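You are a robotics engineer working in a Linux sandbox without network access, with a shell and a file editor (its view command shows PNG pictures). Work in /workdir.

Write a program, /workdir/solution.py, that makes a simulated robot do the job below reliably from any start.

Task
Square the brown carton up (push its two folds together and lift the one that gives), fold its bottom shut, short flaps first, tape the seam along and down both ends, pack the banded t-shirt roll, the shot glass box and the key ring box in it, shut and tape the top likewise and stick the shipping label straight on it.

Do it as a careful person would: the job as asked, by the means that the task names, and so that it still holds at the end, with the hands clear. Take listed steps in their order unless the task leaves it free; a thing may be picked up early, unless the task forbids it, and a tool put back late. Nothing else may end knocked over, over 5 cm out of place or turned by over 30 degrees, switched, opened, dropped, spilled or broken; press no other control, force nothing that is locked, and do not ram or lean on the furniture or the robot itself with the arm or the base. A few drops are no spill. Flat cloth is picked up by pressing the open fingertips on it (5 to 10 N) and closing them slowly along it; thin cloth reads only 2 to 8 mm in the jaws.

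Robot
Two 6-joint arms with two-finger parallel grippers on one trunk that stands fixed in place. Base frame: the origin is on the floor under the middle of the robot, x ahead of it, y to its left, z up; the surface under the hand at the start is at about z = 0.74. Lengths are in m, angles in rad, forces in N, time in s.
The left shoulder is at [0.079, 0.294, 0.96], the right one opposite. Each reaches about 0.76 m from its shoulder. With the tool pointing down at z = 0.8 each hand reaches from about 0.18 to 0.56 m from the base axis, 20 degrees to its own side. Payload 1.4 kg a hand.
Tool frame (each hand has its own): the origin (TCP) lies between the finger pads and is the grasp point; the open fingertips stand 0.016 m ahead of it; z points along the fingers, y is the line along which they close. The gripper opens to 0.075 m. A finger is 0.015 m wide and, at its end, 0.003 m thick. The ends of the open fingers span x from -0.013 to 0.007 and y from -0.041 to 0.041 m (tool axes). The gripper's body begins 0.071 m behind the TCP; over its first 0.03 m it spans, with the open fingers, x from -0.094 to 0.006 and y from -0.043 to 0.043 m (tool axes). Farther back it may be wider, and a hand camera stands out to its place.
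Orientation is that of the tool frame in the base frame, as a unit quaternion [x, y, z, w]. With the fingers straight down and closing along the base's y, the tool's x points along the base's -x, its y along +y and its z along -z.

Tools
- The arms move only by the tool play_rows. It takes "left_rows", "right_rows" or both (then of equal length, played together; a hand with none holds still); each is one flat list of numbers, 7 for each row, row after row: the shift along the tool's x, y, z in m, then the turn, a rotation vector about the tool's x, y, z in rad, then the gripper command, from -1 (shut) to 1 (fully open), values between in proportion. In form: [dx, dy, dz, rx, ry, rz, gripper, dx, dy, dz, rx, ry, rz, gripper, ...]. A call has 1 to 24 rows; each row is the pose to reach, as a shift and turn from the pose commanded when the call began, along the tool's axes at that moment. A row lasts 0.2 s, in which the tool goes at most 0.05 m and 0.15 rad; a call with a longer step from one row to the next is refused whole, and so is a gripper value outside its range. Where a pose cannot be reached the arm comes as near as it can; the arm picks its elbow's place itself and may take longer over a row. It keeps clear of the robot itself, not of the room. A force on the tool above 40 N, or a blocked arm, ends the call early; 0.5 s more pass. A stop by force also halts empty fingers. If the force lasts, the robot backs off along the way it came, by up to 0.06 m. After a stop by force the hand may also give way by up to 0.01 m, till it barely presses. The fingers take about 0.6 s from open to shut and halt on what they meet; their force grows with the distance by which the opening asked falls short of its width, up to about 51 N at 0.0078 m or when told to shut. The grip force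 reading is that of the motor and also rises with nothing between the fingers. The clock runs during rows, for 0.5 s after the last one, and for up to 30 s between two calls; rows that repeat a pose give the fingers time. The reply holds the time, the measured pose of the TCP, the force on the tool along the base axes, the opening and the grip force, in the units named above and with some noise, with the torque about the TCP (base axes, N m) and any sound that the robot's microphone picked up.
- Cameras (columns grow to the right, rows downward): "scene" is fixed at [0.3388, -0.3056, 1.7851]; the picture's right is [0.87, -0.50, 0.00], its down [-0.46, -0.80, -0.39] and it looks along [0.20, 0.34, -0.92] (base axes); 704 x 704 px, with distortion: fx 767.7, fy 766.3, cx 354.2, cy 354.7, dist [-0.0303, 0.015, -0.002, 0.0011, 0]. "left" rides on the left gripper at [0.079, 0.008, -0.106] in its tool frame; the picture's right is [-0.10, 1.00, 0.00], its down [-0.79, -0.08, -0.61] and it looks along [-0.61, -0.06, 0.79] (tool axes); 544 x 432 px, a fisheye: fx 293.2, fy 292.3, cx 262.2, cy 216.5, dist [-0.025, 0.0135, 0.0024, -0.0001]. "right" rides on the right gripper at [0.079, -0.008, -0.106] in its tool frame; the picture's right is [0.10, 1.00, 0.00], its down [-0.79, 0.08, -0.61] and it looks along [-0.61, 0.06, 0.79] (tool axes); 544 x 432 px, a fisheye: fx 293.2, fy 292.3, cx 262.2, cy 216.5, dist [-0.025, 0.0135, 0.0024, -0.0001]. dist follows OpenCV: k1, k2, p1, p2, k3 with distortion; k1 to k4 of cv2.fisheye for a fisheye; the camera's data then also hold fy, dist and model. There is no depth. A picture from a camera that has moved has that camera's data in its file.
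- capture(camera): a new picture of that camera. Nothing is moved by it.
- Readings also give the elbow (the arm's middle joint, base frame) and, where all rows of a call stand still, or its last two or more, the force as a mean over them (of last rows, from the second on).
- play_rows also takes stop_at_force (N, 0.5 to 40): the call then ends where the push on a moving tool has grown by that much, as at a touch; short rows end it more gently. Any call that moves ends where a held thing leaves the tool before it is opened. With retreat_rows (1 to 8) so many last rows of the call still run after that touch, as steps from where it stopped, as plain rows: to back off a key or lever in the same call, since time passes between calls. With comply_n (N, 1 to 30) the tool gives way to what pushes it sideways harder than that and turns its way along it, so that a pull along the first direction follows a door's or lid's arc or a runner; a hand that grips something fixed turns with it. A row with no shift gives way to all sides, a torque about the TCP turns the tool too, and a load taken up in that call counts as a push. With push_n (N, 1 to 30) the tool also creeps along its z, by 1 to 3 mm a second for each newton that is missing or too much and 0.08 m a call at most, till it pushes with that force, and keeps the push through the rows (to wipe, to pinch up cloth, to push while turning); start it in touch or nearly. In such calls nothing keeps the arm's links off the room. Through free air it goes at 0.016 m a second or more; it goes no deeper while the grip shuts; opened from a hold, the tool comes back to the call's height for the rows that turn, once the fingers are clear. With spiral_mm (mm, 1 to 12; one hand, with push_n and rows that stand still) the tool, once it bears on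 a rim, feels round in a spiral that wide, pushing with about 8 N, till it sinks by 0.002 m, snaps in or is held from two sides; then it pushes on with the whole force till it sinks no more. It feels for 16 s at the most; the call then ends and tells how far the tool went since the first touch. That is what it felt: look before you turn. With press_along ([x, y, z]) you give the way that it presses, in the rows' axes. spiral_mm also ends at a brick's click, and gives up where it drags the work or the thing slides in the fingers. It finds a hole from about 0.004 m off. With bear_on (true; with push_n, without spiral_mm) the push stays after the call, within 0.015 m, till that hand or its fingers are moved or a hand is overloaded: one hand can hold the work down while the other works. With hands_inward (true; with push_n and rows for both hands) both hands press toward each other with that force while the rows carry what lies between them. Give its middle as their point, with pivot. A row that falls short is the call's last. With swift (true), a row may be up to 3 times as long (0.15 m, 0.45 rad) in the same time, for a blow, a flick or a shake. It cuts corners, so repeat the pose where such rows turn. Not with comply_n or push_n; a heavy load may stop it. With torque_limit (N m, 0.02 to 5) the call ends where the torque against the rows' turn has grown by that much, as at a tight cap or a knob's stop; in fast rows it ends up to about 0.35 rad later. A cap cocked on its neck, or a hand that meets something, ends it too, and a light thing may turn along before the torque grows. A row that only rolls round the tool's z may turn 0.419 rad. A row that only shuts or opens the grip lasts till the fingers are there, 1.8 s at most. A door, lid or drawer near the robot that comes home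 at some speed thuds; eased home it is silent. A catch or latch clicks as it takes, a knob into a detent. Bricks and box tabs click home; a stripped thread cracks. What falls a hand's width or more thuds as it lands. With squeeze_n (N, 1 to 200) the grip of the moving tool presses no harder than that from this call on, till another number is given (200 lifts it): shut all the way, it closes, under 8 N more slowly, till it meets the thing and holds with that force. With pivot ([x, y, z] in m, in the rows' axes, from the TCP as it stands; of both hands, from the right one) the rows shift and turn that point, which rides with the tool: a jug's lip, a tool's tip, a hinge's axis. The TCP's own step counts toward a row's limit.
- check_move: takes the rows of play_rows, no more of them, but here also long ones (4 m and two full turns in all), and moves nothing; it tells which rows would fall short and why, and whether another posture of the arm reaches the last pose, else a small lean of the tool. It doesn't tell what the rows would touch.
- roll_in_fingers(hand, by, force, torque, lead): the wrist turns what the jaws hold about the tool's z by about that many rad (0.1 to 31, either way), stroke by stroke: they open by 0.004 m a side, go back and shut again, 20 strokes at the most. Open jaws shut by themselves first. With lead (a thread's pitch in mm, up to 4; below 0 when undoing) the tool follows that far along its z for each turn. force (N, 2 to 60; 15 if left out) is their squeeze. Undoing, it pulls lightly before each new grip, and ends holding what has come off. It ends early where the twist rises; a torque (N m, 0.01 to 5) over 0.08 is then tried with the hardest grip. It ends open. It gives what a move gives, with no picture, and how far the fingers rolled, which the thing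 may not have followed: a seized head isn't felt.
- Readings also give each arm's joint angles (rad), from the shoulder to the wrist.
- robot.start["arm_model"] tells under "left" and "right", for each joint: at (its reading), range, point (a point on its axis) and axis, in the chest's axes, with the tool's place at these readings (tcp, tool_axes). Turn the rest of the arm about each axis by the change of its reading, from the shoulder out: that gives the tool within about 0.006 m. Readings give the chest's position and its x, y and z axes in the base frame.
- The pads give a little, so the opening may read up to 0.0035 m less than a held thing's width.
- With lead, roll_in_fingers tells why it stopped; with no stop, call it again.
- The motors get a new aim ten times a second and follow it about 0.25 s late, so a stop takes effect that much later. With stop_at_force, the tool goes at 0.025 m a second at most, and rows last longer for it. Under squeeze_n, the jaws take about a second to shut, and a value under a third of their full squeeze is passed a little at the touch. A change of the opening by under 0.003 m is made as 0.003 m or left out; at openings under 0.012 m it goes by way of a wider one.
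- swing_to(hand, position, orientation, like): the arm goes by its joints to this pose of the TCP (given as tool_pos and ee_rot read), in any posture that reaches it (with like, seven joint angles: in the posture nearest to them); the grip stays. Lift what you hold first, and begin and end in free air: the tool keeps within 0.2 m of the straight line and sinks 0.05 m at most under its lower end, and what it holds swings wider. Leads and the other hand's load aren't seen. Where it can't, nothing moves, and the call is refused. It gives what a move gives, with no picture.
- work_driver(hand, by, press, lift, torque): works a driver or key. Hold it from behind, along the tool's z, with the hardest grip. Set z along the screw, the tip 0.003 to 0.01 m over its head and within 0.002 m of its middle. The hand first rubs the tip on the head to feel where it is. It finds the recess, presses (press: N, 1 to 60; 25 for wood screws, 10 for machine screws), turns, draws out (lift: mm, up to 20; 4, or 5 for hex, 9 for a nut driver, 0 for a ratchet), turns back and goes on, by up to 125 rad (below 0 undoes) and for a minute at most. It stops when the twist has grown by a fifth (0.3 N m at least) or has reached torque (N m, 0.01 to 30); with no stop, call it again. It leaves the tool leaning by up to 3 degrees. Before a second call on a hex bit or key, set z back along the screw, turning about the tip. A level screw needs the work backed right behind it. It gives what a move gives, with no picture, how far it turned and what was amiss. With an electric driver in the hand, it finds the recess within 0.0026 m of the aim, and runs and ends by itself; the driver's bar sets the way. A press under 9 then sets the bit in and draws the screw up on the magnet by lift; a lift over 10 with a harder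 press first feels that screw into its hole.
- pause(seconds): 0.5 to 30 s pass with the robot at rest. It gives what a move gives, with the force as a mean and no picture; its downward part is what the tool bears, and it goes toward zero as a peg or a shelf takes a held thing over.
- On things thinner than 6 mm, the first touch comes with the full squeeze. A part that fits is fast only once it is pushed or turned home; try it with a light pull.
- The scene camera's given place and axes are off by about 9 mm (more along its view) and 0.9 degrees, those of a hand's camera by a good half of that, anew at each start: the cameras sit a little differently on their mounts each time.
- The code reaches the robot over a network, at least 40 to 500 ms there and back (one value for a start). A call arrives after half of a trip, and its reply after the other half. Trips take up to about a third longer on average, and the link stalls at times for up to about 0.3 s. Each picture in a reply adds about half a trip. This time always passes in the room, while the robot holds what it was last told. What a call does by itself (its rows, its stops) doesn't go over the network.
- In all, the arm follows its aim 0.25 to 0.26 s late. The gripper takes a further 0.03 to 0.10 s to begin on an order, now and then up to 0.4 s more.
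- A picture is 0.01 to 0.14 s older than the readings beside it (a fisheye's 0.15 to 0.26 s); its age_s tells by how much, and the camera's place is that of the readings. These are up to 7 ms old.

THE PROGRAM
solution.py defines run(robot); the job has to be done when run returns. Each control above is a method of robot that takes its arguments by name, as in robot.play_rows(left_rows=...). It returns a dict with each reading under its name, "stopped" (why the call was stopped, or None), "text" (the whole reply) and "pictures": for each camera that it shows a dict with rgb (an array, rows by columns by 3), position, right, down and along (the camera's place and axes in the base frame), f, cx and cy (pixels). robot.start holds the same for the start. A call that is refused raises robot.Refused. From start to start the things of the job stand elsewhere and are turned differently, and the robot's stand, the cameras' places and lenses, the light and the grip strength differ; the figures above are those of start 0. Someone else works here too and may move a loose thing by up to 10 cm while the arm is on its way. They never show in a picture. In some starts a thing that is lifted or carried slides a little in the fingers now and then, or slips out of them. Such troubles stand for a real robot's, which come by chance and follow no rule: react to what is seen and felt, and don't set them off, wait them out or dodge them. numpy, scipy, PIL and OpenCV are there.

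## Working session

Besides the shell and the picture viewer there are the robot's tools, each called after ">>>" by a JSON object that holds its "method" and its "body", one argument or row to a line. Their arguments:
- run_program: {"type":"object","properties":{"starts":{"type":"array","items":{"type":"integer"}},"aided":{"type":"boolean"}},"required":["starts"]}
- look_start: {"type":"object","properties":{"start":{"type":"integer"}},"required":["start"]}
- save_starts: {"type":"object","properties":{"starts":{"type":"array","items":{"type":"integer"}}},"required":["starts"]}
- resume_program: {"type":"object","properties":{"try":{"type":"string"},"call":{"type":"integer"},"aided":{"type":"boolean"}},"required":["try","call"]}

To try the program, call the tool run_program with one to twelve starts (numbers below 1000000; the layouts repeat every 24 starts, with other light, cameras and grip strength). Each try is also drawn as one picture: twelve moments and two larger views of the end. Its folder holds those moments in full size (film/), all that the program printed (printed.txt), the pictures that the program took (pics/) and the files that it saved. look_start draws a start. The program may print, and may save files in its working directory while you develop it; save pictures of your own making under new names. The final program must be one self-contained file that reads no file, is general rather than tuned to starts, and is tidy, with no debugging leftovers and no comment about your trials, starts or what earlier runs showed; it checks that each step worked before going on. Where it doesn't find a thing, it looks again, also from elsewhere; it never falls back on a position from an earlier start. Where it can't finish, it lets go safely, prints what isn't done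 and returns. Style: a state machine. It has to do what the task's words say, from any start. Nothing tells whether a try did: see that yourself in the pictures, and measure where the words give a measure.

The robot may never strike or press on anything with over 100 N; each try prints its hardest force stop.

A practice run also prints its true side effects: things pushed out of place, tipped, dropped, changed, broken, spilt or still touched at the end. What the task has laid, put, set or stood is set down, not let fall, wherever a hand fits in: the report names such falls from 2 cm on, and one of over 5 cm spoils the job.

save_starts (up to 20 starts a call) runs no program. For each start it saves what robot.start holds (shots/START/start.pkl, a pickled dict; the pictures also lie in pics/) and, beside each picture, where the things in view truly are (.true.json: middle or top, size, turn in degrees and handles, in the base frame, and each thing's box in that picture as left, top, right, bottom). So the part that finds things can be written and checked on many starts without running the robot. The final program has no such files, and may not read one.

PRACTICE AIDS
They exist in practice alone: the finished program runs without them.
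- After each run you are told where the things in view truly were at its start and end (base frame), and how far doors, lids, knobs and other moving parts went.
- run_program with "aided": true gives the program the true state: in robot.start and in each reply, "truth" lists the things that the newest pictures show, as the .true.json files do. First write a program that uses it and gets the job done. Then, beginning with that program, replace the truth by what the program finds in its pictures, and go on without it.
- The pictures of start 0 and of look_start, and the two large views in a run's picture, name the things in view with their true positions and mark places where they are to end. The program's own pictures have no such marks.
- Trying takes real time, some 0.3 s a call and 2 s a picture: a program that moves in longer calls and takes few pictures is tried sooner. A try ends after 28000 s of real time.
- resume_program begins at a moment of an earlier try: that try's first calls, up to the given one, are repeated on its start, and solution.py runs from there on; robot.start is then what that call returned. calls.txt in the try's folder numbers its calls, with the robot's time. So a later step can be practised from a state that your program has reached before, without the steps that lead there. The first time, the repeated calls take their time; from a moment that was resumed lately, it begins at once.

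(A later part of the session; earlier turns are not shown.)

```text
truly, parts that move: brown carton back bottom flap turns from 90 (shut) to 0 (open) degrees: 0 at the start, -7 to 90.3 on the way, 90 at the end; brown carton left bottom flap turns from 90 (shut) to 0 (open) degrees: 0 at the start, -0.1 to 95.5 on the way, 89.7 at the end; brown carton back wall turns from 90 (shut) to 0 (open) degrees: 178 at the start, 45 to 178 on the way, 90.3 at the end; brown carton front bottom flap turns from 90 (shut) to 0 (open) degrees: 0 at the start, -7.4 to 90.3 on the way, 90 at the end; brown carton left wall turns from 90 (shut) to 0 (open) degrees: 2 at the start, 2 to 135 on the way, 89.7 at the end; brown carton back top flap turns from 90 (shut) to 0 (open) degrees: 0 at the start, -2.1 to 90.3 on the way, 90.1 at the end; brown carton left top flap turns from 90 (shut) to 0 (open) degrees: 0 at the start, 0 to 93 on the way, 89.9 at the end; brown carton front top flap turns from 90 (shut) to 0 (open) degrees: 0 at the start, -0.1 to 90.3 on the way, 90.2 at the end

start 315: the program ran to its end; ended at 1274 s after 544 calls; force stops 0; side effects: none; picture: runs/127_start315/film.png
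truly, at the start (base frame, m): banded t-shirt roll middle [0.341, 0.232, 0.76], turned -50.0 degrees; brown carton inside top [0.455, 0.008, 0.818], turned -82.0 degrees; shot glass box middle [0.315, -0.15, 0.762], turned 37.0 degrees; key ring box middle [0.55, -0.323, 0.753], turned 132.0 degrees; shipping label middle [0.696, -0.292, 0.815], turned -102.0 degrees; brown carton left bottom flap middle [0.411, 0.032, 0.748], turned to 0.0 degrees (shut 90.0, open 0.0); brown carton front bottom flap middle [0.411, 0.002, 0.742], turned to 0.0 degrees (shut 90.0, open 0.0); silicone wrap middle [0.472, -0.498, 0.772], turned -90.0 degrees; brown carton left wall middle [0.495, 0.045, 0.748], turned to 2.0 degrees (shut 90.0, open 0.0); silicone wrap middle [0.472, -0.415, 0.772], turned -90.0 degrees; oven rack middle [0.532, -0.64, 0.799], turned -90.0 degrees; white shot glass middle [0.467, -0.776, 0.78], turned -90.0 degrees; silicone wrap middle [0.555, -0.498, 0.772], turned -90.0 degrees; brown carton back bottom flap middle [0.433, -0.146, 0.751], turned to 0.0 degrees (shut 90.0, open 0.0); brown carton left top flap middle [0.579, 0.057, 0.748], turned to 0.0 degrees (shut 90.0, open 0.0); brown carton front top flap middle [0.587, 0.028, 0.742], turned to 0.0 degrees (shut 90.0, open 0.0)
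truly, at the end (base frame, m): brown carton middle [0.386, 0.078, 0.792], turned 29.0 degrees; shipping label middle [0.415, 0.03, 0.845], turned -60.0 degrees; folded printed t-shirt middle [0.388, 0.466, 0.792], turned -90.0 degrees; folded printed t-shirt middle [0.394, 0.46, 0.771], turned -89.0 degrees; folded printed t-shirt middle [0.397, 0.464, 0.75], turned -91.0 degrees; silicone wrap middle [0.472, -0.415, 0.772], turned -90.0 degrees; silicone wrap middle [0.472, -0.498, 0.772], turned -90.0 degrees; silicone wrap middle [0.555, -0.415, 0.772], turned -90.0 degrees; silicone wrap middle [0.555, -0.498, 0.772], turned -90.0 degrees; brown carton front top flap middle [0.404, 0.044, 0.843], turned to 90.2 degrees (shut 90.0, open 0.0); brown carton left wall middle [0.33, -0.041, 0.792], turned to 89.6 degrees (shut 90.0, open 0.0); brown carton left top flap middle [0.363, -0.022, 0.839], turned to 89.9 degrees (shut 90.0, open 0.0); brown carton back top flap middle [0.442, -0.023, 0.843], turned to 90.1 degrees (shut 90.0, open 0.0); brown carton right top flap middle [0.483, 0.044, 0.839], turned to 89.9 degrees (shut 90.0, open 0.0); brown carton back wall middle [0.461, -0.057, 0.792], turned to 90.4 degrees (shut 90.0, open 0.0); oven rack middle [0.532, -0.64, 0.799], turned -90.0 degrees
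truly, parts that move: brown carton left bottom flap turns from 90 (shut) to 0 (open) degrees: 0 at the start, -1 to 95.9 on the way, 89.7 at the end; brown carton front bottom flap turns from 90 (shut) to 0 (open) degrees: 0 at the start, -7.5 to 90.3 on the way, 90 at the end; brown carton left wall turns from 90 (shut) to 0 (open) degrees: 2 at the start, 2 to 135 on the way, 89.6 at the end; brown carton back bottom flap turns from 90 (shut) to 0 (open) degrees: 0 at the start, -10 to 90.3 on the way, 90 at the end; brown carton left top flap turns from 90 (shut) to 0 (open) degrees: 0 at the start, 0 to 91.3 on the way, 89.9 at the end; brown carton front top flap turns from 90 (shut) to 0 (open) degrees: 0 at the start, -1.3 to 90.3 on the way, 90.2 at the end; brown carton right bottom flap turns from 90 (shut) to 0 (open) degrees: -0 at the start, -0.4 to 91.9 on the way, 89.7 at the end; brown carton back wall turns from 90 (shut) to 0 (open) degrees: 178 at the start, 45 to 178 on the way, 90.4 at the end

start 316: the program ran to its end; ended at 1218 s after 560 calls; force stops 0; side effects: none; picture: runs/127_start316/film.png
truly, at the start (base frame, m): brown carton middle [0.483, 0.122, 0.742], turned -61.0 degrees; banded t-shirt roll middle [0.435, 0.366, 0.76], turned 175.0 degrees; brown carton inside top [0.444, 0.1, 0.818], turned -61.0 degrees; shot glass box middle [0.583, -0.215, 0.762], turned -84.0 degrees; key ring box middle [0.385, -0.162, 0.753], turned 72.0 degrees; shipping label middle [0.712, -0.179, 0.815], turned -84.0 degrees; brown carton left bottom flap middle [0.394, 0.106, 0.748], turned to 0.0 degrees (shut 90.0, open 0.0); brown carton left wall middle [0.468, 0.148, 0.748], turned to 2.0 degrees (shut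 90.0, open 0.0); brown carton front bottom flap middle [0.406, 0.078, 0.742], turned to 0.0 degrees (shut 90.0, open 0.0); silicone wrap middle [0.472, -0.398, 0.772], turned -90.0 degrees; brown carton left top flap middle [0.542, 0.19, 0.748], turned to 0.0 degrees (shut 90.0, open 0.0); silicone wrap middle [0.472, -0.315, 0.772], turned -90.0 degrees; brown carton front top flap middle [0.561, 0.165, 0.742], turned to 0.0 degrees (shut 90.0, open 0.0); silicone wrap middle [0.555, -0.398, 0.772], turned -90.0 degrees; white shot glass middle [0.467, -0.676, 0.78], turned -90.0 degrees; oven rack middle [0.532, -0.54, 0.799], turned -90.0 degrees
truly, at the end (base frame, m): brown carton middle [0.387, 0.078, 0.792], turned 28.0 degrees; shipping label middle [0.415, 0.029, 0.845], turned -61.0 degrees; silicone wrap middle [0.472, -0.398, 0.772], turned -90.0 degrees; folded printed t-shirt middle [0.388, 0.566, 0.792], turned -90.0 degrees; silicone wrap middle [0.472, -0.315, 0.772], turned -90.0 degrees; folded printed t-shirt middle [0.394, 0.56, 0.771], turned -89.0 degrees; folded printed t-shirt middle [0.397, 0.565, 0.75], turned -91.0 degrees; silicone wrap middle [0.555, -0.398, 0.772], turned -90.0 degrees; silicone wrap middle [0.555, -0.315, 0.772], turned -90.0 degrees; oven rack middle [0.532, -0.54, 0.799], turned -90.0 degrees; brown carton front top flap middle [0.405, 0.044, 0.843], turned to 90.2 degrees (shut 90.0, open 0.0); brown carton left top flap middle [0.363, -0.022, 0.839], turned to 89.9 degrees (shut 90.0, open 0.0); brown carton left wall middle [0.329, -0.04, 0.792], turned to 89.7 degrees (shut 90.0, open 0.0); white shot glass middle [0.467, -0.676, 0.78], turned -90.0 degrees; brown carton back top flap middle [0.442, -0.023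, 0.843], turned to 90.1 degrees (shut 90.0, open 0.0); brown carton right top flap middle [0.484, 0.043, 0.839], turned to 89.9 degrees (shut 90.0, open 0.0)
truly, parts that move: brown carton left bottom flap turns from 90 (shut) to 0 (open) degrees: 0 at the start, -1.1 to 95.1 on the way, 89.7 at the end; brown carton left wall turns from 90 (shut) to 0 (open) degrees: 2 at the start, 2 to 135 on the way, 89.7 at the end; brown carton front bottom flap turns from 90 (shut) to 0 (open) degrees: 0 at the start, -7.3 to 90.3 on the way, 90 at the end; brown carton left top flap turns from 90 (shut) to 0 (open) degrees: 0 at the start, 0 to 92.2 on the way, 89.9 at the end; brown carton front top flap turns from 90 (shut) to 0 (open) degrees: 0 at the start, -2.5 to 90.3 on the way, 90.2 at the end; brown carton back bottom flap turns from 90 (shut) to 0 (open) degrees: 0 at the start, -6.3 to 90.3 on the way, 89.9 at the end; brown carton right bottom flap turns from 90 (shut) to 0 (open) degrees: -0 at the start, -0 to 93.4 on the way, 89.7 at the end; brown carton back wall turns from 90 (shut) to 0 (open) degrees: 178 at the start, 45 to 178 on the way, 90.3 at the end

start 317: the program ran to its end; ended at 1270 s after 555 calls; force stops 0; side effects: none; picture: runs/127_start317/film.png
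truly, at the start (base frame, m): banded t-shirt roll middle [0.305, 0.055, 0.76], turned -91.0 degrees; brown carton inside top [0.43, 0.189, 0.818], turned -86.0 degrees; shot glass box middle [0.469, -0.14, 0.762], turned -164.0 degrees; key ring box middle [0.297, -0.179, 0.753], turned -123.0 degrees; shipping label middle [0.622, -0.125, 0.815], turned -90.0 degrees; silicone wrap middle [0.422, -0.348, 0.772], turned -90.0 degrees; brown carton left bottom flap middle [0.387, 0.216, 0.748], turned to 0.0 degrees (shut 90.0, open 0.0); brown carton front bottom flap middle [0.385, 0.185, 0.742], turned to 0.0 degrees (shut 90.0, open 0.0); silicone wrap middle [0.422, -0.265, 0.772], turned -90.0 degrees; white shot glass middle [0.417, -0.626, 0.78], turned -90.0 degrees; oven rack middle [0.482, -0.49, 0.799], turned -90.0 degrees; silicone wrap middle [0.505, -0.348, 0.772], turned -90.0 degrees; brown carton back bottom flap middle [0.397, 0.036, 0.751], turned to 0.0 degrees (shut 90.0, open 0.0); brown carton left wall middle [0.472, 0.222, 0.748], turned to 2.0 degrees (shut 90.0, open 0.0); brown carton right bottom flap middle [0.403, 0.006, 0.744], turned to -0.0 degrees (shut 90.0, open 0.0); silicone wrap middle [0.505, -0.265, 0.772], turned -90.0 degrees
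truly, at the end (base frame, m): brown carton middle [0.377, 0.069, 0.792], turned 29.0 degrees; shipping label middle [0.404, 0.021, 0.845], turned -61.0 degrees; silicone wrap middle [0.422, -0.348, 0.772], turned -90.0 degrees; silicone wrap middle [0.422, -0.265, 0.772], turned -90.0 degrees; silicone wrap middle [0.505, -0.348, 0.772], turned -90.0 degrees; folded printed t-shirt middle [0.338, 0.616, 0.792], turned -90.0 degrees; folded printed t-shirt middle [0.344, 0.61, 0.771], turned -89.0 degrees; oven rack middle [0.482, -0.49, 0.799], turned -90.0 degrees; silicone wrap middle [0.505, -0.265, 0.772], turned -90.0 degrees; white shot glass middle [0.417, -0.626, 0.78], turned -90.0 degrees; folded printed t-shirt middle [0.347, 0.614, 0.75], turned -91.0 degrees; brown carton left top flap middle [0.354, -0.031, 0.839], turned to 89.9 degrees (shut 90.0, open 0.0); brown carton left wall middle [0.32, -0.05, 0.792], turned to 89.7 degrees (shut 90.0, open 0.0); brown carton front top flap middle [0.395, 0.035, 0.843], turned to 90.2 degrees (shut 90.0, open 0.0); brown carton back top flap middle [0.433, -0.032, 0.843], turned to 90.0 degrees (shut 90.0, open 0.0); brown carton back wall middle [0.451, -0.066, 0.792], turned to 90.3 degrees (shut 90.0, open 0.0)
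truly, parts that move: brown carton left bottom flap turns from 90 (shut) to 0 (open) degrees: 0 at the start, -2.2 to 94.4 on the way, 89.7 at the end; brown carton front bottom flap turns from 90 (shut) to 0 (open) degrees: 0 at the start, -7.3 to 90.3 on the way, 90 at the end; brown carton back bottom flap turns from 90 (shut) to 0 (open) degrees: 0 at the start, -9.1 to 90.3 on the way, 90 at the end; brown carton left wall turns from 90 (shut) to 0 (open) degrees: 2 at the start, 2 to 135 on the way, 89.7 at the end; brown carton right bottom flap turns from 90 (shut) to 0 (open) degrees: -0 at the start, -0.1 to 93.6 on the way, 89.7 at the end; brown carton left top flap turns from 90 (shut) to 0 (open) degrees: 0 at the start, 0 to 94.1 on the way, 89.9 at the end; brown carton back wall turns from 90 (shut) to 0 (open) degrees: 178 at the start, 45 to 178 on the way, 90.3 at the end; brown carton right wall turns from 90 (shut) to 0 (open) degrees: 2 at the start, 2 to 135 on the way, 89.7 at the end
pack: stopped in row 5 (left hand): the held thing left the tool; the commanded pose is now the measured one

start 318: the program ran to its end; ended at 1231 s after 556 calls; force stops 0; side effects: none; picture: runs/127_start318/film.png
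truly, at the start (base frame, m): brown carton middle [0.447, 0.187, 0.742], turned -12.0 degrees; banded t-shirt roll middle [0.422, 0.402, 0.76], turned -89.0 degrees; brown carton inside top [0.438, 0.143, 0.818], turned -12.0 degrees; shot glass box middle [0.529, -0.165, 0.762], turned 92.0 degrees; key ring box middle [0.233, -0.015, 0.753], turned -16.0 degrees; shipping label middle [0.644, -0.138, 0.815], turned -82.0 degrees; brown carton left wall middle [0.418, 0.193, 0.748], turned to 2.0 degrees (shut 90.0, open 0.0); silicone wrap middle [0.422, -0.348, 0.772], turned -90.0 degrees; brown carton left bottom flap middle [0.4, 0.11, 0.748], turned to 0.0 degrees (shut 90.0, open 0.0); brown carton left top flap middle [0.436, 0.276, 0.748], turned to 0.0 degrees (shut 90.0, open 0.0); brown carton front bottom flap middle [0.428, 0.1, 0.742], turned to 0.0 degrees (shut 90.0, open 0.0); brown carton front top flap middle [0.466, 0.274, 0.742], turned to 0.0 degrees (shut 90.0, open 0.0); silicone wrap middle [0.422, -0.265, 0.772], turned -90.0 degrees; oven rack middle [0.482, -0.49, 0.799], turned -90.0 degrees; white shot glass middle [0.417, -0.626, 0.78], turned -90.0 degrees; silicone wrap middle [0.505, -0.348, 0.772], turned -90.0 degrees
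truly, at the end (base frame, m): brown carton middle [0.379, 0.067, 0.792], turned 29.0 degrees; shipping label middle [0.406, 0.018, 0.845], turned -61.0 degrees; silicone wrap middle [0.422, -0.348, 0.772], turned -90.0 degrees; silicone wrap middle [0.422, -0.265, 0.772], turned -90.0 degrees; folded printed t-shirt middle [0.338, 0.616, 0.792], turned -90.0 degrees; folded printed t-shirt middle [0.344, 0.61, 0.771], turned -89.0 degrees; silicone wrap middle [0.505, -0.348, 0.772], turned -90.0 degrees; oven rack middle [0.482, -0.49, 0.799], turned -90.0 degrees; folded printed t-shirt middle [0.347, 0.614, 0.75], turned -91.0 degrees; silicone wrap middle [0.505, -0.265, 0.772], turned -90.0 degrees; white shot glass middle [0.417, -0.626, 0.78], turned -90.0 degrees; brown carton left wall middle [0.322, -0.052, 0.792], turned to 89.6 degrees (shut 90.0, open 0.0); brown carton left top flap middle [0.356, -0.033, 0.839], turned to 89.9 degrees (shut 90.0, open 0.0); brown carton front top flap middle [0.397, 0.033, 0.843], turned to 90.2 degrees (shut 90.0, open 0.0); brown carton back top flap middle [0.435, -0.034, 0.843], turned to 90.0 degrees (shut 90.0, open 0.0); brown carton back wall middle [0.453, -0.068, 0.792], turned to 90.4 degrees (shut 90.0, open 0.0)
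truly, parts that move: brown carton left wall turns from 90 (shut) to 0 (open) degrees: 2 at the start, 2 to 135 on the way, 89.6 at the end; brown carton left bottom flap turns from 90 (shut) to 0 (open) degrees: 0 at the start, -2 to 97.9 on the way, 89.7 at the end; brown carton left top flap turns from 90 (shut) to 0 (open) degrees: 0 at the start, 0 to 90.7 on the way, 89.9 at the end; brown carton front bottom flap turns from 90 (shut) to 0 (open) degrees: 0 at the start, -7.6 to 90.3 on the way, 90 at the end; brown carton front top flap turns from 90 (shut) to 0 (open) degrees: 0 at the start, -2.3 to 90.3 on the way, 90.2 at the end; brown carton back bottom flap turns from 90 (shut) to 0 (open) degrees: 0 at the start, -6.6 to 90.3 on the way, 90 at the end; brown carton right bottom flap turns from 90 (shut) to 0 (open) degrees: -0 at the start, -0.1 to 90.2 on the way, 89.7 at the end; brown carton back wall turns from 90 (shut) to 0 (open) degrees: 178 at the start, 45 to 178 on the way, 90.4 at the end

start 319: the program ran to its end; ended at 1282 s after 570 calls; force stops 0; side effects: none; picture: runs/127_start319/film.png
truly, at the start (base frame, m): banded t-shirt roll middle [0.28, 0.068, 0.76], turned 82.0 degrees; brown carton inside top [0.467, 0.06, 0.818], turned -90.0 degrees; shot glass box middle [0.346, -0.31, 0.762], turned -91.0 degrees; key ring box middle [0.303, -0.128, 0.753], turned -100.0 degrees; shipping label middle [0.492, -0.28, 0.815], turned -103.0 degrees; brown carton back bottom flap middle [0.422, -0.09, 0.751], turned to 0.0 degrees (shut 90.0, open 0.0); brown carton left bottom flap middle [0.426, 0.09, 0.748], turned to 0.0 degrees (shut 90.0, open 0.0); brown carton front bottom flap middle [0.422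, 0.06, 0.742], turned to 0.0 degrees (shut 90.0, open 0.0); label feeder middle [0.517, -0.286, 0.777], turned -103.0 degrees; brown carton back wall middle [0.511, -0.09, 0.751], turned to 178.0 degrees (shut 90.0, open 0.0); brown carton left wall middle [0.511, 0.09, 0.748], turned to 2.0 degrees (shut 90.0, open 0.0); silicone wrap middle [0.422, -0.415, 0.772], turned -90.0 degrees; brown carton back top flap middle [0.6, -0.091, 0.751], turned to 0.0 degrees (shut 90.0, open 0.0); silicone wrap middle [0.505, -0.415, 0.772], turned -90.0 degrees; red tape gun middle [0.557, 0.26, 0.769], turned 4.0 degrees; brown carton left top flap middle [0.596, 0.089, 0.748], turned to 0.0 degrees (shut 90.0, open 0.0)
truly, at the end (base frame, m): brown carton middle [0.382, 0.073, 0.792], turned 28.0 degrees; shipping label middle [0.413, 0.025, 0.845], turned -62.0 degrees; folded printed t-shirt middle [0.338, 0.466, 0.792], turned -90.0 degrees; folded printed t-shirt middle [0.344, 0.46, 0.771], turned -89.0 degrees; folded printed t-shirt middle [0.347, 0.464, 0.75], turned -91.0 degrees; silicone wrap middle [0.422, -0.415, 0.772], turned -90.0 degrees; silicone wrap middle [0.422, -0.498, 0.772], turned -90.0 degrees; silicone wrap middle [0.505, -0.415, 0.772], turned -90.0 degrees; label feeder middle [0.518, -0.286, 0.777], turned -104.0 degrees; silicone wrap middle [0.505, -0.498, 0.772], turned -90.0 degrees; red tape gun middle [0.554, 0.259, 0.769], turned 2.0 degrees; brown carton front top flap middle [0.4, 0.039, 0.843], turned to 90.2 degrees (shut 90.0, open 0.0); brown carton left top flap middle [0.358, -0.027, 0.839], turned to 89.9 degrees (shut 90.0, open 0.0); brown carton left wall middle [0.324, -0.045, 0.792], turned to 89.7 degrees (shut 90.0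, open 0.0); oven rack middle [0.482, -0.64, 0.799], turned -90.0 degrees; brown carton back top flap middle [0.437, -0.028, 0.843], turned to 90.1 degrees (shut 90.0, open 0.0)
truly, parts that move: brown carton back bottom flap turns from 90 (shut) to 0 (open) degrees: 0 at the start, -9.8 to 90.3 on the way, 90 at the end; brown carton left bottom flap turns from 90 (shut) to 0 (open) degrees: 0 at the start, -0.4 to 95.1 on the way, 89.7 at the end; brown carton front bottom flap turns from 90 (shut) to 0 (open) degrees: 0 at the start, -7.3 to 90.3 on the way, 90 at the end; brown carton back wall turns from 90 (shut) to 0 (open) degrees: 178 at the start, 45 to 178 on the way, 90.3 at the end; brown carton left wall turns from 90 (shut) to 0 (open) degrees: 2 at the start, 2 to 135 on the way, 89.7 at the end; brown carton back top flap turns from 90 (shut) to 0 (open) degrees: 0 at the start, -2.2 to 90.3 on the way, 90.1 at the end; brown carton left top flap turns from 90 (shut) to 0 (open) degrees: 0 at the start, 0 to 95.2 on the way, 89.9 at the end; brown carton front top flap turns from 90 (shut) to 0 (open) degrees: 0 at the start, -2.6 to 90.3 on the way, 90.2 at the end

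start 320: the program ran to its end; ended at 1115 s after 528 calls; force stops 0; side effects: none; picture: runs/127_start320/film.png
truly, at the start (base frame, m): banded t-shirt roll middle [0.334, 0.333, 0.76], turned 118.0 degrees; brown carton inside top [0.398, 0.109, 0.818], turned -97.0 degrees; shot glass box middle [0.49, -0.223, 0.762], turned 16.0 degrees; key ring box middle [0.326, -0.229, 0.753], turned -64.0 degrees; shipping label middle [0.597, -0.227, 0.815], turned -83.0 degrees; silicone wrap middle [0.422, -0.398, 0.772], turned -90.0 degrees; brown carton left bottom flap middle [0.362, 0.144, 0.748], turned to 0.0 degrees (shut 90.0, open 0.0); silicone wrap middle [0.422, -0.315, 0.772], turned -90.0 degrees; brown carton front bottom flap middle [0.354, 0.114, 0.742], turned to 0.0 degrees (shut 90.0, open 0.0); silicone wrap middle [0.505, -0.398, 0.772], turned -90.0 degrees; brown carton left wall middle [0.446, 0.134, 0.748], turned to 2.0 degrees (shut 90.0, open 0.0); oven rack middle [0.482, -0.54, 0.799], turned -90.0 degrees; white shot glass middle [0.417, -0.676, 0.78], turned -90.0 degrees; brown carton back bottom flap middle [0.336, -0.034, 0.751], turned to 0.0 degrees (shut 90.0, open 0.0); silicone wrap middle [0.505, -0.315, 0.772], turned -90.0 degrees; brown carton right bottom flap middle [0.336, -0.065, 0.744], turned to -0.0 degrees (shut 90.0, open 0.0)
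truly, at the end (base frame, m): brown carton middle [0.383, 0.07, 0.792], turned 28.0 degrees; shipping label middle [0.41, 0.022, 0.845], turned -62.0 degrees; silicone wrap middle [0.422, -0.398, 0.772], turned -90.0 degrees; silicone wrap middle [0.422, -0.315, 0.772], turned -90.0 degrees; folded printed t-shirt middle [0.338, 0.566, 0.792], turned -90.0 degrees; folded printed t-shirt middle [0.344, 0.56, 0.771], turned -89.0 degrees; silicone wrap middle [0.505, -0.398, 0.772], turned -90.0 degrees; silicone wrap middle [0.505, -0.315, 0.772], turned -90.0 degrees; folded printed t-shirt middle [0.347, 0.564, 0.75], turned -91.0 degrees; oven rack middle [0.482, -0.54, 0.799], turned -90.0 degrees; white shot glass middle [0.417, -0.676, 0.78], turned -90.0 degrees; brown carton left top flap middle [0.358, -0.029, 0.839], turned to 89.9 degrees (shut 90.0, open 0.0); brown carton left wall middle [0.324, -0.047, 0.792], turned to 89.6 degrees (shut 90.0, open 0.0); brown carton front top flap middle [0.401, 0.036, 0.843], turned to 90.2 degrees (shut 90.0, open 0.0); brown carton back top flap middle [0.437, -0.032, 0.843], turned to 90.1 degrees (shut 90.0, open 0.0); brown carton back wall middle [0.455, -0.065, 0.792], turned to 90.4 degrees (shut 90.0, open 0.0)
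truly, parts that move: brown carton left bottom flap turns from 90 (shut) to 0 (open) degrees: 0 at the start, -2.1 to 95 on the way, 89.7 at the end; brown carton front bottom flap turns from 90 (shut) to 0 (open) degrees: 0 at the start, -8.1 to 90.3 on the way, 90 at the end; brown carton left wall turns from 90 (shut) to 0 (open) degrees: 2 at the start, 2 to 135 on the way, 89.6 at the end; brown carton back bottom flap turns from 90 (shut) to 0 (open) degrees: 0 at the start, -9.5 to 90.3 on the way, 90 at the end; brown carton right bottom flap turns from 90 (shut) to 0 (open) degrees: -0 at the start, -0.1 to 92.5 on the way, 89.7 at the end; brown carton back wall turns from 90 (shut) to 0 (open) degrees: 178 at the start, 45 to 178 on the way, 90.4 at the end; brown carton right wall turns from 90 (shut) to 0 (open) degrees: 2 at the start, 2 to 135 on the way, 89.6 at the end; brown carton back top flap turns from 90 (shut) to 0 (open) degrees: 0 at the start, -2.2 to 90.3 on the way, 90.1 at the end

start 321: the program ran to its end; ended at 1104 s after 537 calls; force stops 0; side effects: none; picture: runs/127_start321/film.png
truly, at the start (base frame, m): brown carton middle [0.42, 0.081, 0.742], turned -54.0 degrees; banded t-shirt roll middle [0.289, 0.291, 0.76], turned -150.0 degrees; brown carton inside top [0.384, 0.055, 0.818], turned -54.0 degrees; shot glass box middle [0.253, -0.227, 0.762], turned 134.0 degrees; key ring box middle [0.277, -0.098, 0.753], turned 159.0 degrees; shipping label middle [0.65, -0.209, 0.815], turned -116.0 degrees; brown carton left wall middle [0.402, 0.106, 0.748], turned to 2.0 degrees (shut 90.0, open 0.0); brown carton back bottom flap middle [0.436, -0.092, 0.751], turned to 0.0 degrees (shut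 90.0, open 0.0); brown carton left top flap middle [0.471, 0.156, 0.748], turned to 0.0 degrees (shut 90.0, open 0.0); brown carton left bottom flap middle [0.333, 0.056, 0.748], turned to 0.0 degrees (shut 90.0, open 0.0); brown carton front top flap middle [0.492, 0.134, 0.742], turned to 0.0 degrees (shut 90.0, open 0.0); silicone wrap middle [0.422, -0.365, 0.772], turned -90.0 degrees; brown carton front bottom flap middle [0.348, 0.029, 0.742], turned to 0.0 degrees (shut 90.0, open 0.0); brown carton back wall middle [0.508, -0.04, 0.751], turned to 178.0 degrees (shut 90.0, open 0.0); silicone wrap middle [0.505, -0.365, 0.772], turned -90.0 degrees; silicone wrap middle [0.422, -0.448, 0.772], turned -90.0 degrees
truly, at the end (base frame, m): brown carton middle [0.384, 0.077, 0.792], turned 28.0 degrees; shipping label middle [0.411, 0.028, 0.845], turned -61.0 degrees; folded printed t-shirt middle [0.338, 0.516, 0.792], turned -90.0 degrees; silicone wrap middle [0.422, -0.365, 0.772], turned -90.0 degrees; folded printed t-shirt middle [0.344, 0.51, 0.771], turned -89.0 degrees; silicone wrap middle [0.422, -0.448, 0.772], turned -90.0 degrees; folded printed t-shirt middle [0.347, 0.514, 0.75], turned -91.0 degrees; silicone wrap middle [0.505, -0.365, 0.772], turned -90.0 degrees; silicone wrap middle [0.505, -0.448, 0.772], turned -90.0 degrees; oven rack middle [0.482, -0.59, 0.799], turned -90.0 degrees; brown carton front top flap middle [0.402, 0.043, 0.843], turned to 90.2 degrees (shut 90.0, open 0.0); brown carton left top flap middle [0.36, -0.023, 0.839], turned to 89.9 degrees (shut 90.0, open 0.0); brown carton left wall middle [0.327, -0.041, 0.792], turned to 89.6 degrees (shut 90.0, open 0.0); white shot glass middle [0.417, -0.726, 0.78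], turned -90.0 degrees; brown carton back top flap middle [0.44, -0.025, 0.843], turned to 90.1 degrees (shut 90.0, open 0.0); brown carton back wall middle [0.458, -0.058, 0.792], turned to 90.4 degrees (shut 90.0, open 0.0)
truly, parts that move: brown carton left wall turns from 90 (shut) to 0 (open) degrees: 2 at the start, 2 to 135 on the way, 89.6 at the end; brown carton back bottom flap turns from 90 (shut) to 0 (open) degrees: 0 at the start, -10.8 to 90.3 on the way, 90 at the end; brown carton left top flap turns from 90 (shut) to 0 (open) degrees: 0 at the start, 0 to 91.4 on the way, 89.9 at the end; brown carton left bottom flap turns from 90 (shut) to 0 (open) degrees: 0 at the start, -0.8 to 96.2 on the way, 89.7 at the end; brown carton front top flap turns from 90 (shut) to 0 (open) degrees: 0 at the start, -1.2 to 90.3 on the way, 90.2 at the end; brown carton front bottom flap turns from 90 (shut) to 0 (open) degrees: 0 at the start, -8.8 to 90.3 on the way, 90 at the end; brown carton back wall turns from 90 (shut) to 0 (open) degrees: 178 at the start, 45 to 178 on the way, 90.4 at the end; brown carton back top flap turns from 90 (shut) to 0 (open) degrees: 0 at the start, -1.4 to 90.3 on the way, 90.1 at the end

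start 322: the program ran to its end; ended at 1119 s after 535 calls; force stops 0; side effects: none; picture: runs/127_start322/film.png
truly, at the start (base frame, m): banded t-shirt roll middle [0.409, 0.26, 0.76], turned 131.0 degrees; brown carton inside top [0.39, 0.058, 0.818], turned -99.0 degrees; shot glass box middle [0.322, -0.252, 0.762], turned 1.0 degrees; key ring box middle [0.458, -0.308, 0.753], turned 31.0 degrees; shipping label middle [0.699, -0.295, 0.815], turned -103.0 degrees; brown carton left bottom flap middle [0.355, 0.094, 0.748], turned to 0.0 degrees (shut 90.0, open 0.0); brown carton front bottom flap middle [0.346, 0.065, 0.742], turned to 0.0 degrees (shut 90.0, open 0.0); brown carton left wall middle [0.438, 0.08, 0.748], turned to 2.0 degrees (shut 90.0, open 0.0); brown carton back bottom flap middle [0.321, -0.083, 0.751], turned to 0.0 degrees (shut 90.0, open 0.0); brown carton left top flap middle [0.522, 0.066, 0.748], turned to 0.0 degrees (shut 90.0, open 0.0); brown carton front top flap middle [0.521, 0.036, 0.742], turned to 0.0 degrees (shut 90.0, open 0.0); brown carton right bottom flap middle [0.32, -0.113, 0.744], turned to -0.0 degrees (shut 90.0, open 0.0); brown carton back wall middle [0.409, -0.097, 0.751], turned to 178.0 degrees (shut 90.0, open 0.0); silicone wrap middle [0.472, -0.498, 0.772], turned -90.0 degrees; silicone wrap middle [0.472, -0.415, 0.772], turned -90.0 degrees; brown carton right wall middle [0.404, -0.127, 0.744], turned to 2.0 degrees (shut 90.0, open 0.0)
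truly, at the end (base frame, m): brown carton middle [0.383, 0.071, 0.792], turned 29.0 degrees; shipping label middle [0.412, 0.022, 0.845], turned -62.0 degrees; folded printed t-shirt middle [0.388, 0.466, 0.792], turned -90.0 degrees; folded printed t-shirt middle [0.394, 0.46, 0.771], turned -89.0 degrees; silicone wrap middle [0.472, -0.415, 0.772], turned -90.0 degrees; folded printed t-shirt middle [0.397, 0.465, 0.75], turned -91.0 degrees; silicone wrap middle [0.472, -0.498, 0.772], turned -90.0 degrees; silicone wrap middle [0.555, -0.415, 0.772], turned -90.0 degrees; silicone wrap middle [0.555, -0.498, 0.772], turned -90.0 degrees; brown carton left top flap middle [0.36, -0.029, 0.839], turned to 89.9 degrees (shut 90.0, open 0.0); brown carton left wall middle [0.326, -0.047, 0.792], turned to 89.6 degrees (shut 90.0, open 0.0); brown carton front top flap middle [0.401, 0.038, 0.843], turned to 90.2 degrees (shut 90.0, open 0.0); brown carton back top flap middle [0.439, -0.03, 0.843], turned to 90.1 degrees (shut 90.0, open 0.0); brown carton back wall middle [0.457, -0.063, 0.792], turned to 90.4 degrees (shut 90.0, open 0.0); oven rack middle [0.532, -0.64, 0.799], turned -90.0 degrees; brown carton right top flap middle [0.48, 0.037, 0.839], turned to 89.9 degrees (shut 90.0, open 0.0)
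truly, parts that move: brown carton left bottom flap turns from 90 (shut) to 0 (open) degrees: 0 at the start, -0.5 to 96.7 on the way, 89.7 at the end; brown carton front bottom flap turns from 90 (shut) to 0 (open) degrees: 0 at the start, -8.4 to 90.3 on the way, 90 at the end; brown carton left wall turns from 90 (shut) to 0 (open) degrees: 2 at the start, 2 to 135 on the way, 89.6 at the end; brown carton back bottom flap turns from 90 (shut) to 0 (open) degrees: 0 at the start, -10.6 to 90.3 on the way, 90 at the end; brown carton left top flap turns from 90 (shut) to 0 (open) degrees: 0 at the start, -1 to 90 on the way, 89.9 at the end; brown carton front top flap turns from 90 (shut) to 0 (open) degrees: 0 at the start, -2.6 to 90.3 on the way, 90.2 at the end; brown carton right bottom flap turns from 90 (shut) to 0 (open) degrees: -0 at the start, -1.6 to 90.5 on the way, 89.7 at the end; brown carton back wall turns from 90 (shut) to 0 (open) degrees: 178 at the start, 45 to 178 on the way, 90.4 at the end
park: the key ring box is not in the jaws

start 323: the program ran to its end; ended at 1195 s after 539 calls; force stops 0; side effects: none; picture: runs/127_start323/film.png
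truly, at the start (base frame, m): banded t-shirt roll middle [0.329, 0.255, 0.76], turned 63.0 degrees; brown carton inside top [0.454, 0.099, 0.818], turned -98.0 degrees; shot glass box middle [0.493, -0.213, 0.762], turned -81.0 degrees; key ring box middle [0.303, -0.214, 0.753], turned -166.0 degrees; shipping label middle [0.624, -0.251, 0.815], turned -53.0 degrees; silicone wrap middle [0.422, -0.448, 0.772], turned -90.0 degrees; silicone wrap middle [0.422, -0.365, 0.772], turned -90.0 degrees; silicone wrap middle [0.505, -0.448, 0.772], turned -90.0 degrees; oven rack middle [0.482, -0.59, 0.799], turned -90.0 degrees; white shot glass middle [0.417, -0.726, 0.78], turned -90.0 degrees; brown carton left bottom flap middle [0.418, 0.134, 0.748], turned to 0.0 degrees (shut 90.0, open 0.0); silicone wrap middle [0.505, -0.365, 0.772], turned -90.0 degrees; brown carton front bottom flap middle [0.41, 0.105, 0.742], turned to 0.0 degrees (shut 90.0, open 0.0); brown carton left wall middle [0.502, 0.122, 0.748], turned to 2.0 degrees (shut 90.0, open 0.0); brown carton back bottom flap middle [0.39, -0.044, 0.751], turned to 0.0 degrees (shut 90.0, open 0.0); white shot glass middle [0.563, -0.726, 0.78], turned -90.0 degrees
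truly, at the end (base frame, m): brown carton middle [0.382, 0.077, 0.792], turned 28.0 degrees; shipping label middle [0.413, 0.031, 0.845], turned -61.0 degrees; folded printed t-shirt middle [0.338, 0.516, 0.792], turned -90.0 degrees; silicone wrap middle [0.422, -0.365, 0.772], turned -90.0 degrees; silicone wrap middle [0.422, -0.448, 0.772], turned -90.0 degrees; folded printed t-shirt middle [0.344, 0.51, 0.771], turned -89.0 degrees; folded printed t-shirt middle [0.347, 0.514, 0.75], turned -91.0 degrees; silicone wrap middle [0.505, -0.365, 0.772], turned -90.0 degrees; silicone wrap middle [0.505, -0.448, 0.772], turned -90.0 degrees; oven rack middle [0.482, -0.59, 0.799], turned -90.0 degrees; brown carton front top flap middle [0.4, 0.043, 0.843], turned to 90.2 degrees (shut 90.0, open 0.0); brown carton left top flap middle [0.359, -0.023, 0.839], turned to 89.9 degrees (shut 90.0, open 0.0); brown carton left wall middle [0.325, -0.042, 0.792], turned to 89.6 degrees (shut 90.0, open 0.0); brown carton back top flap middle [0.438, -0.025, 0.843], turned to 90.1 degrees (shut 90.0, open 0.0); white shot glass middle [0.417, -0.726, 0.78], turned -90.0 degrees; brown carton back wall middle [0.456, -0.058, 0.792], turned to 90.4 degrees (shut 90.0, open 0.0)
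truly, parts that move: brown carton left bottom flap turns from 90 (shut) to 0 (open) degrees: 0 at the start, -0.8 to 99 on the way, 89.7 at the end; brown carton front bottom flap turns from 90 (shut) to 0 (open) degrees: 0 at the start, -7.6 to 90.3 on the way, 90 at the end; brown carton left wall turns from 90 (shut) to 0 (open) degrees: 2 at the start, 2 to 135 on the way, 89.6 at the end; brown carton back bottom flap turns from 90 (shut) to 0 (open) degrees: 0 at the start, -7.9 to 90.3 on the way, 90 at the end; brown carton right bottom flap turns from 90 (shut) to 0 (open) degrees: -0 at the start, -0.4 to 94.9 on the way, 89.7 at the end; brown carton back wall turns from 90 (shut) to 0 (open) degrees: 178 at the start, 45 to 178 on the way, 90.4 at the end; brown carton right wall turns from 90 (shut) to 0 (open) degrees: 2 at the start, 2 to 135 on the way, 89.6 at the end; brown carton back top flap turns from 90 (shut) to 0 (open) degrees: 0 at the start, -1.6 to 90.3 on the way, 90.1 at the end
```

```bash
cd /workdir; grep -n "key ring\|TROUBLE" runs/127_start312/log.txt | cut -c1-170; awk '$1>="#340" && $1<="#356" && length($1)==4' runs/127_start312/moves.txt | cut -c1-170
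```

```text
4:  #3 scene find_thing key ring box [ 0.301 -0.113  0.74 ] yaw 166.3 (1.0s)
13:  #57 scene find_thing key ring box [ 0.295 -0.116  0.74 ] yaw 165.2 (0.9s)
26:  #91 scene find_thing key ring box [ 0.295 -0.116  0.74 ] yaw 165.5 (0.5s)
27:  #94 right still_there key ring box 0.92 [0.  0.1 0. ]
28:spot key ring box [   0.28   -0.42 -135.  ] 0.028 0.22
118:  #325 scene find_thing key ring box [ 0.282 -0.397  0.74 ] yaw 127.9 (0.4s)
119:  #328 right still_there key ring box 0.85 [-0.1 -0.1  0.8]
120:** TROUBLE pack #329 the key ring box is not in the jaws ['pack:2181', 'pick_up:1345']
123:  #338 scene find_thing key ring box [ 0.306 -0.42   0.74 ] yaw -36.4 (0.4s)
124:  #341 right still_there key ring box 0.88 [ 0.8 -1.2 -5.6]
125:** TROUBLE pack #342 the key ring box is not in the jaws ['pack:2174', 'put_aside:1708', 'pick_up:1345']
128:  #350 scene find_thing key ring box [ 0.306 -0.422  0.74 ] yaw -38.8 (0.5s)
129:  #353 right still_there key ring box 0.88 [ -1.   -3.4 -14.4]
130:  #354 scene still_there key ring box -1.0 None
131:  #356 scene find_thing key ring box [ 0.305 -0.423  0.74 ] yaw -44.3 (0.4s)
132:  #358 right still_there key ring box 0.89 [ 2.4 -0.2  0.8]
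133:** TROUBLE pack #359 the key ring box is not in the jaws ['pack:2174', 'put_aside:1708', 'pick_up:1345']
136:  #367 scene find_thing key ring box [ 0.31  -0.432  0.74 ] yaw -48.8 (0.5s)
137:  #370 right still_there key ring box 0.89 [2.5 0.6 3.5]
138:** TROUBLE pack #371 the key ring box is not in the jaws ['pack:2174', 'put_aside:1708', 'pick_up:1345']
#340 pack 2174 r 7 at [ 298 -415  827] F [ 0 -1  1] q [-0.45  0.16  0.    2.29  0.53  1.61  0.18] gap 0.0696 miss 2
#342 pack 2174 r 4 at [ 303 -420  782] F [-6  5 22] q [-0.45  0.33  0.    2.31  0.35  1.61  0.18] gap 0.0693 miss 18 STRAIN [  4  65   8 -76  -1  -2] 19
#343 pack None l 1 at [ 286  304 1063] F [0 0 0] q [-0.01 -0.22  0.    1.69  1.38  1.56 -0.03] gap 0.0657 miss 0
#344 pack None l 5 at [ 286  304 1063] F [-1  0 -2] q [-0.01 -0.22  0.    1.69  1.38  1.56 -0.03] gap 0.0657 miss 0
#345 pack None r 1 at [ 303 -421  784] F [ 5 -1  0] q [-0.45  0.32  0.    2.31  0.36  1.62  0.18] gap 0.0696 miss 2
#346 pack None r 5 at [ 303 -421  783] F [2 1 2] q [-0.45  0.32  0.    2.31  0.36  1.62  0.18] gap 0.0696 miss 2
#347 pack None r 5 at [ 295 -414  840] F [ 4 -1 -1] q [-0.44  0.13  0.    2.26  0.6   1.62  0.18] gap 0.0696 miss 3
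#349 pack 2173 r 6 at [ 239 -458  999] F [ 0  1 -2] q [-0.7  -0.22  0.    1.94  1.15  1.58 -0.01] gap 0.0696 miss 5
#351 pack 2174 r 1 at [ 239 -458 1000] F [-1  0 -2] q [-0.7  -0.22  0.    1.94  1.15  1.58 -0.01] gap 0.0696 miss 5
#352 pack 2174 r 7 at [ 291 -407  826] F [ 0 -1  2] q [-0.4   0.    0.    2.49  0.32  1.66  0.25] gap 0.0696 miss 3
#355 pack 2174 r 7 at [ 239 -458 1002] F [-1  2 -1] q [-0.7  -0.23  0.    1.94  1.16  1.58 -0.02] gap 0.0696 miss 3
```

```bash
cd /workdir && sed -n 22,34p runs/127_start312/log.txt | cut -c1-170; sed -n 115,140p runs/127_start312/log.txt | cut -c1-170;  awk '($1>="#326" && $1<="#331" || $1>="#357" && $1<="#371")&& length($1)==4' runs/127_start312/moves.txt | cut -c1-170; cat dev/pic; python3 dev/pic 127:312 3 0.7 325 328 338 341 358 370
```

```text
  #79 scene find_thing shot glass box [ 0.53  -0.227  0.74 ] yaw -143.4 (0.3s)
  #82 right still_there shot glass box 0.88 [ 1.5 -0.5  0.3]
spot shot glass box [   0.28   -0.32 -180.  ] 0.051 0.24
== park #90 t=197
  #91 scene find_thing key ring box [ 0.295 -0.116  0.74 ] yaw 165.5 (0.5s)
  #94 right still_there key ring box 0.92 [0.  0.1 0. ]
spot key ring box [   0.28   -0.42 -135.  ] 0.028 0.22
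== park #102 t=224
== place_flat #102 t=224
  #103 scene find_carton c [0.521 0.057 0.747] yaw 62.4 up 0.00 shear 87 flaps [ 0. -0.  0.  0.] (0.6s)
opening room 1.1918 1.3
== prise #103 t=224
slid 0.0078
  #322 scene find_thing shot glass box [0.354 0.052 0.74 ] yaw -172.3 (0.6s)
== pack #322 t=784
  #323 scene find_carton c [0.357 0.023 0.793] yaw 6.7 up 1.00 shear -1 flaps [-2.  0.  5.  0.] (2.6s)
  #325 scene find_thing key ring box [ 0.282 -0.397  0.74 ] yaw 127.9 (0.4s)
  #328 right still_there key ring box 0.85 [-0.1 -0.1  0.8]
** TROUBLE pack #329 the key ring box is not in the jaws ['pack:2181', 'pick_up:1345']
== pack #335 t=810
  #336 scene find_carton c [0.357 0.021 0.793] yaw 6.9 up 1.00 shear -0 flaps [-2. -1.  5.  1.] (2.8s)
  #338 scene find_thing key ring box [ 0.306 -0.42   0.74 ] yaw -36.4 (0.4s)
  #341 right still_there key ring box 0.88 [ 0.8 -1.2 -5.6]
** TROUBLE pack #342 the key ring box is not in the jaws ['pack:2174', 'put_aside:1708', 'pick_up:1345']
== pack #347 t=831
  #348 scene find_carton c [0.357 0.021 0.793] yaw 6.9 up 1.00 shear -0 flaps [-2. -1.  5.  1.] (2.7s)
  #350 scene find_thing key ring box [ 0.306 -0.422  0.74 ] yaw -38.8 (0.5s)
  #353 right still_there key ring box 0.88 [ -1.   -3.4 -14.4]
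  #354 scene still_there key ring box -1.0 None
  #356 scene find_thing key ring box [ 0.305 -0.423  0.74 ] yaw -44.3 (0.4s)
  #358 right still_there key ring box 0.89 [ 2.4 -0.2  0.8]
** TROUBLE pack #359 the key ring box is not in the jaws ['pack:2174', 'put_aside:1708', 'pick_up:1345']
== pack #364 t=860
  #365 scene find_carton c [0.357 0.021 0.793] yaw 6.9 up 1.00 shear -0 flaps [-2. -1.  5.  1.] (3.0s)
  #367 scene find_thing key ring box [ 0.31  -0.432  0.74 ] yaw -48.8 (0.5s)
  #370 right still_there key ring box 0.89 [2.5 0.6 3.5]
** TROUBLE pack #371 the key ring box is not in the jaws ['pack:2174', 'put_aside:1708', 'pick_up:1345']
== END pack #376 t=882
#326 pack 2181 r 1 at [ 279 -384 1005] F [-1  1 -1] q [-0.35 -0.24  0.    1.93  1.17  1.58 -0.01] gap 0.0696 miss 3
#327 pack 2181 r 7 at [ 282 -398  832] F [2 0 1] q [-0.5   0.32  0.    2.1   0.84  1.53  0.39] gap 0.0696 miss 3
#329 pack 2181 r 4 at [ 279 -395  782] F [-1 -1 14] q [-0.5   0.44  0.    2.19  0.64  1.53  0.4 ] gap 0.0696 miss 18
#330 pack None l 1 at [ 300  304 1006] F [-2  0 -3] q [-0.01 -0.22  0.    1.92  1.15  1.56 -0.03] gap 0.0657 miss 1
#331 pack None l 5 at [ 300  304 1006] F [-1 -1 -1] q [-0.01 -0.22  0.    1.92  1.15  1.56 -0.03] gap 0.0657 miss 1
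#357 pack 2174 r 7 at [ 290 -407  827] F [0 0 1] q [-0.4   0.    0.    2.49  0.34  1.7   0.34] gap 0.0696 miss 2
#359 pack 2174 r 4 at [ 305 -423  782] F [-6  8 25] q [-0.42  0.23  0.    2.47  0.13  1.71  0.31] gap 0.0693 miss 18 STRAIN [-11  66  20 -88 -16  -3] 20
#360 pack None l 1 at [ 286  305 1063] F [-1  0 -2] q [-0.02 -0.22  0.    1.68  1.39  1.56 -0.04] gap 0.0657 miss 1
#361 pack None l 5 at [ 286  305 1063] F [ 0 -1 -1] q [-0.02 -0.22  0.    1.68  1.39  1.56 -0.04] gap 0.0657 miss 1
#362 pack None r 1 at [ 306 -425  783] F [0 2 2] q [-0.42  0.23  0.    2.47  0.13  1.72  0.32] gap 0.0696 miss 1
#363 pack None r 5 at [ 306 -425  783] F [0 0 4] q [-0.42  0.23  0.    2.47  0.13  1.72  0.32] gap 0.0696 miss 1
#364 pack None r 5 at [ 293 -412  837] F [ 0 -1 -2] q [-0.4  -0.01  0.    2.44  0.4   1.72  0.34] gap 0.0696 miss 5
#366 pack 2173 r 6 at [ 236 -456 1003] F [ 0  0 -1] q [-0.7  -0.24  0.    1.94  1.17  1.58 -0.01] gap 0.0696 miss 4
#368 pack 2174 r 1 at [ 236 -456 1004] F [1 1 0] q [-0.7  -0.24  0.    1.94  1.17  1.58 -0.01] gap 0.0696 miss 4
#369 pack 2174 r 7 at [ 287 -407  831] F [0 0 1] q [-0.45  0.11  0.    2.33  0.55  1.64  0.39] gap 0.0696 miss 3
#371 pack 2174 r 4 at [ 295 -414  782] F [-4  4 22] q [-0.46  0.3   0.    2.35  0.35  1.64  0.38] gap 0.0693 miss 18 STRAIN [ -4  63  17 -82   1  -4] 20
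#!/usr/bin/env python3
# pic run cols scale call... -> tmp/a.png ; scene pictures are cropped to the work area
import sys
exec(open('/workdir/dev/lib.py').read())
run=sys.argv[1]; d=[x for x in glob.glob('/workdir/runs/%03d_*'%int(run.split(':')[0])) if ':' not in run or x.endswith('start'+run.split(':')[1])][0]
R={r['n']:r for r in records(d) if r['kind']=='view'}; ims=[]; sc=float(sys.argv[3])
for n in sys.argv[4:]:
    r=R[int(n)]; v=view_of(r); im=v.rgb
    if r['camera']=='scene':
        c=r['carton']; u=v.project(c[1][:3,3] if c else [0.42,0.03,0.8]).astype(int); h=int(globals().get('H',150))
        im=im[max(u[1]-h,0):u[1]+h,max(u[0]-h,0):u[0]+h]
    else: im=cv2.resize(im[::-1,::-1],None,fx=0.6,fy=0.6,interpolation=cv2.INTER_AREA)
    ims.append(label_im(cv2.resize(im,None,fx=sc,fy=sc,interpolation=cv2.INTER_CUBIC),n))
sheet('a',ims,int(sys.argv[2]),0.8)
```

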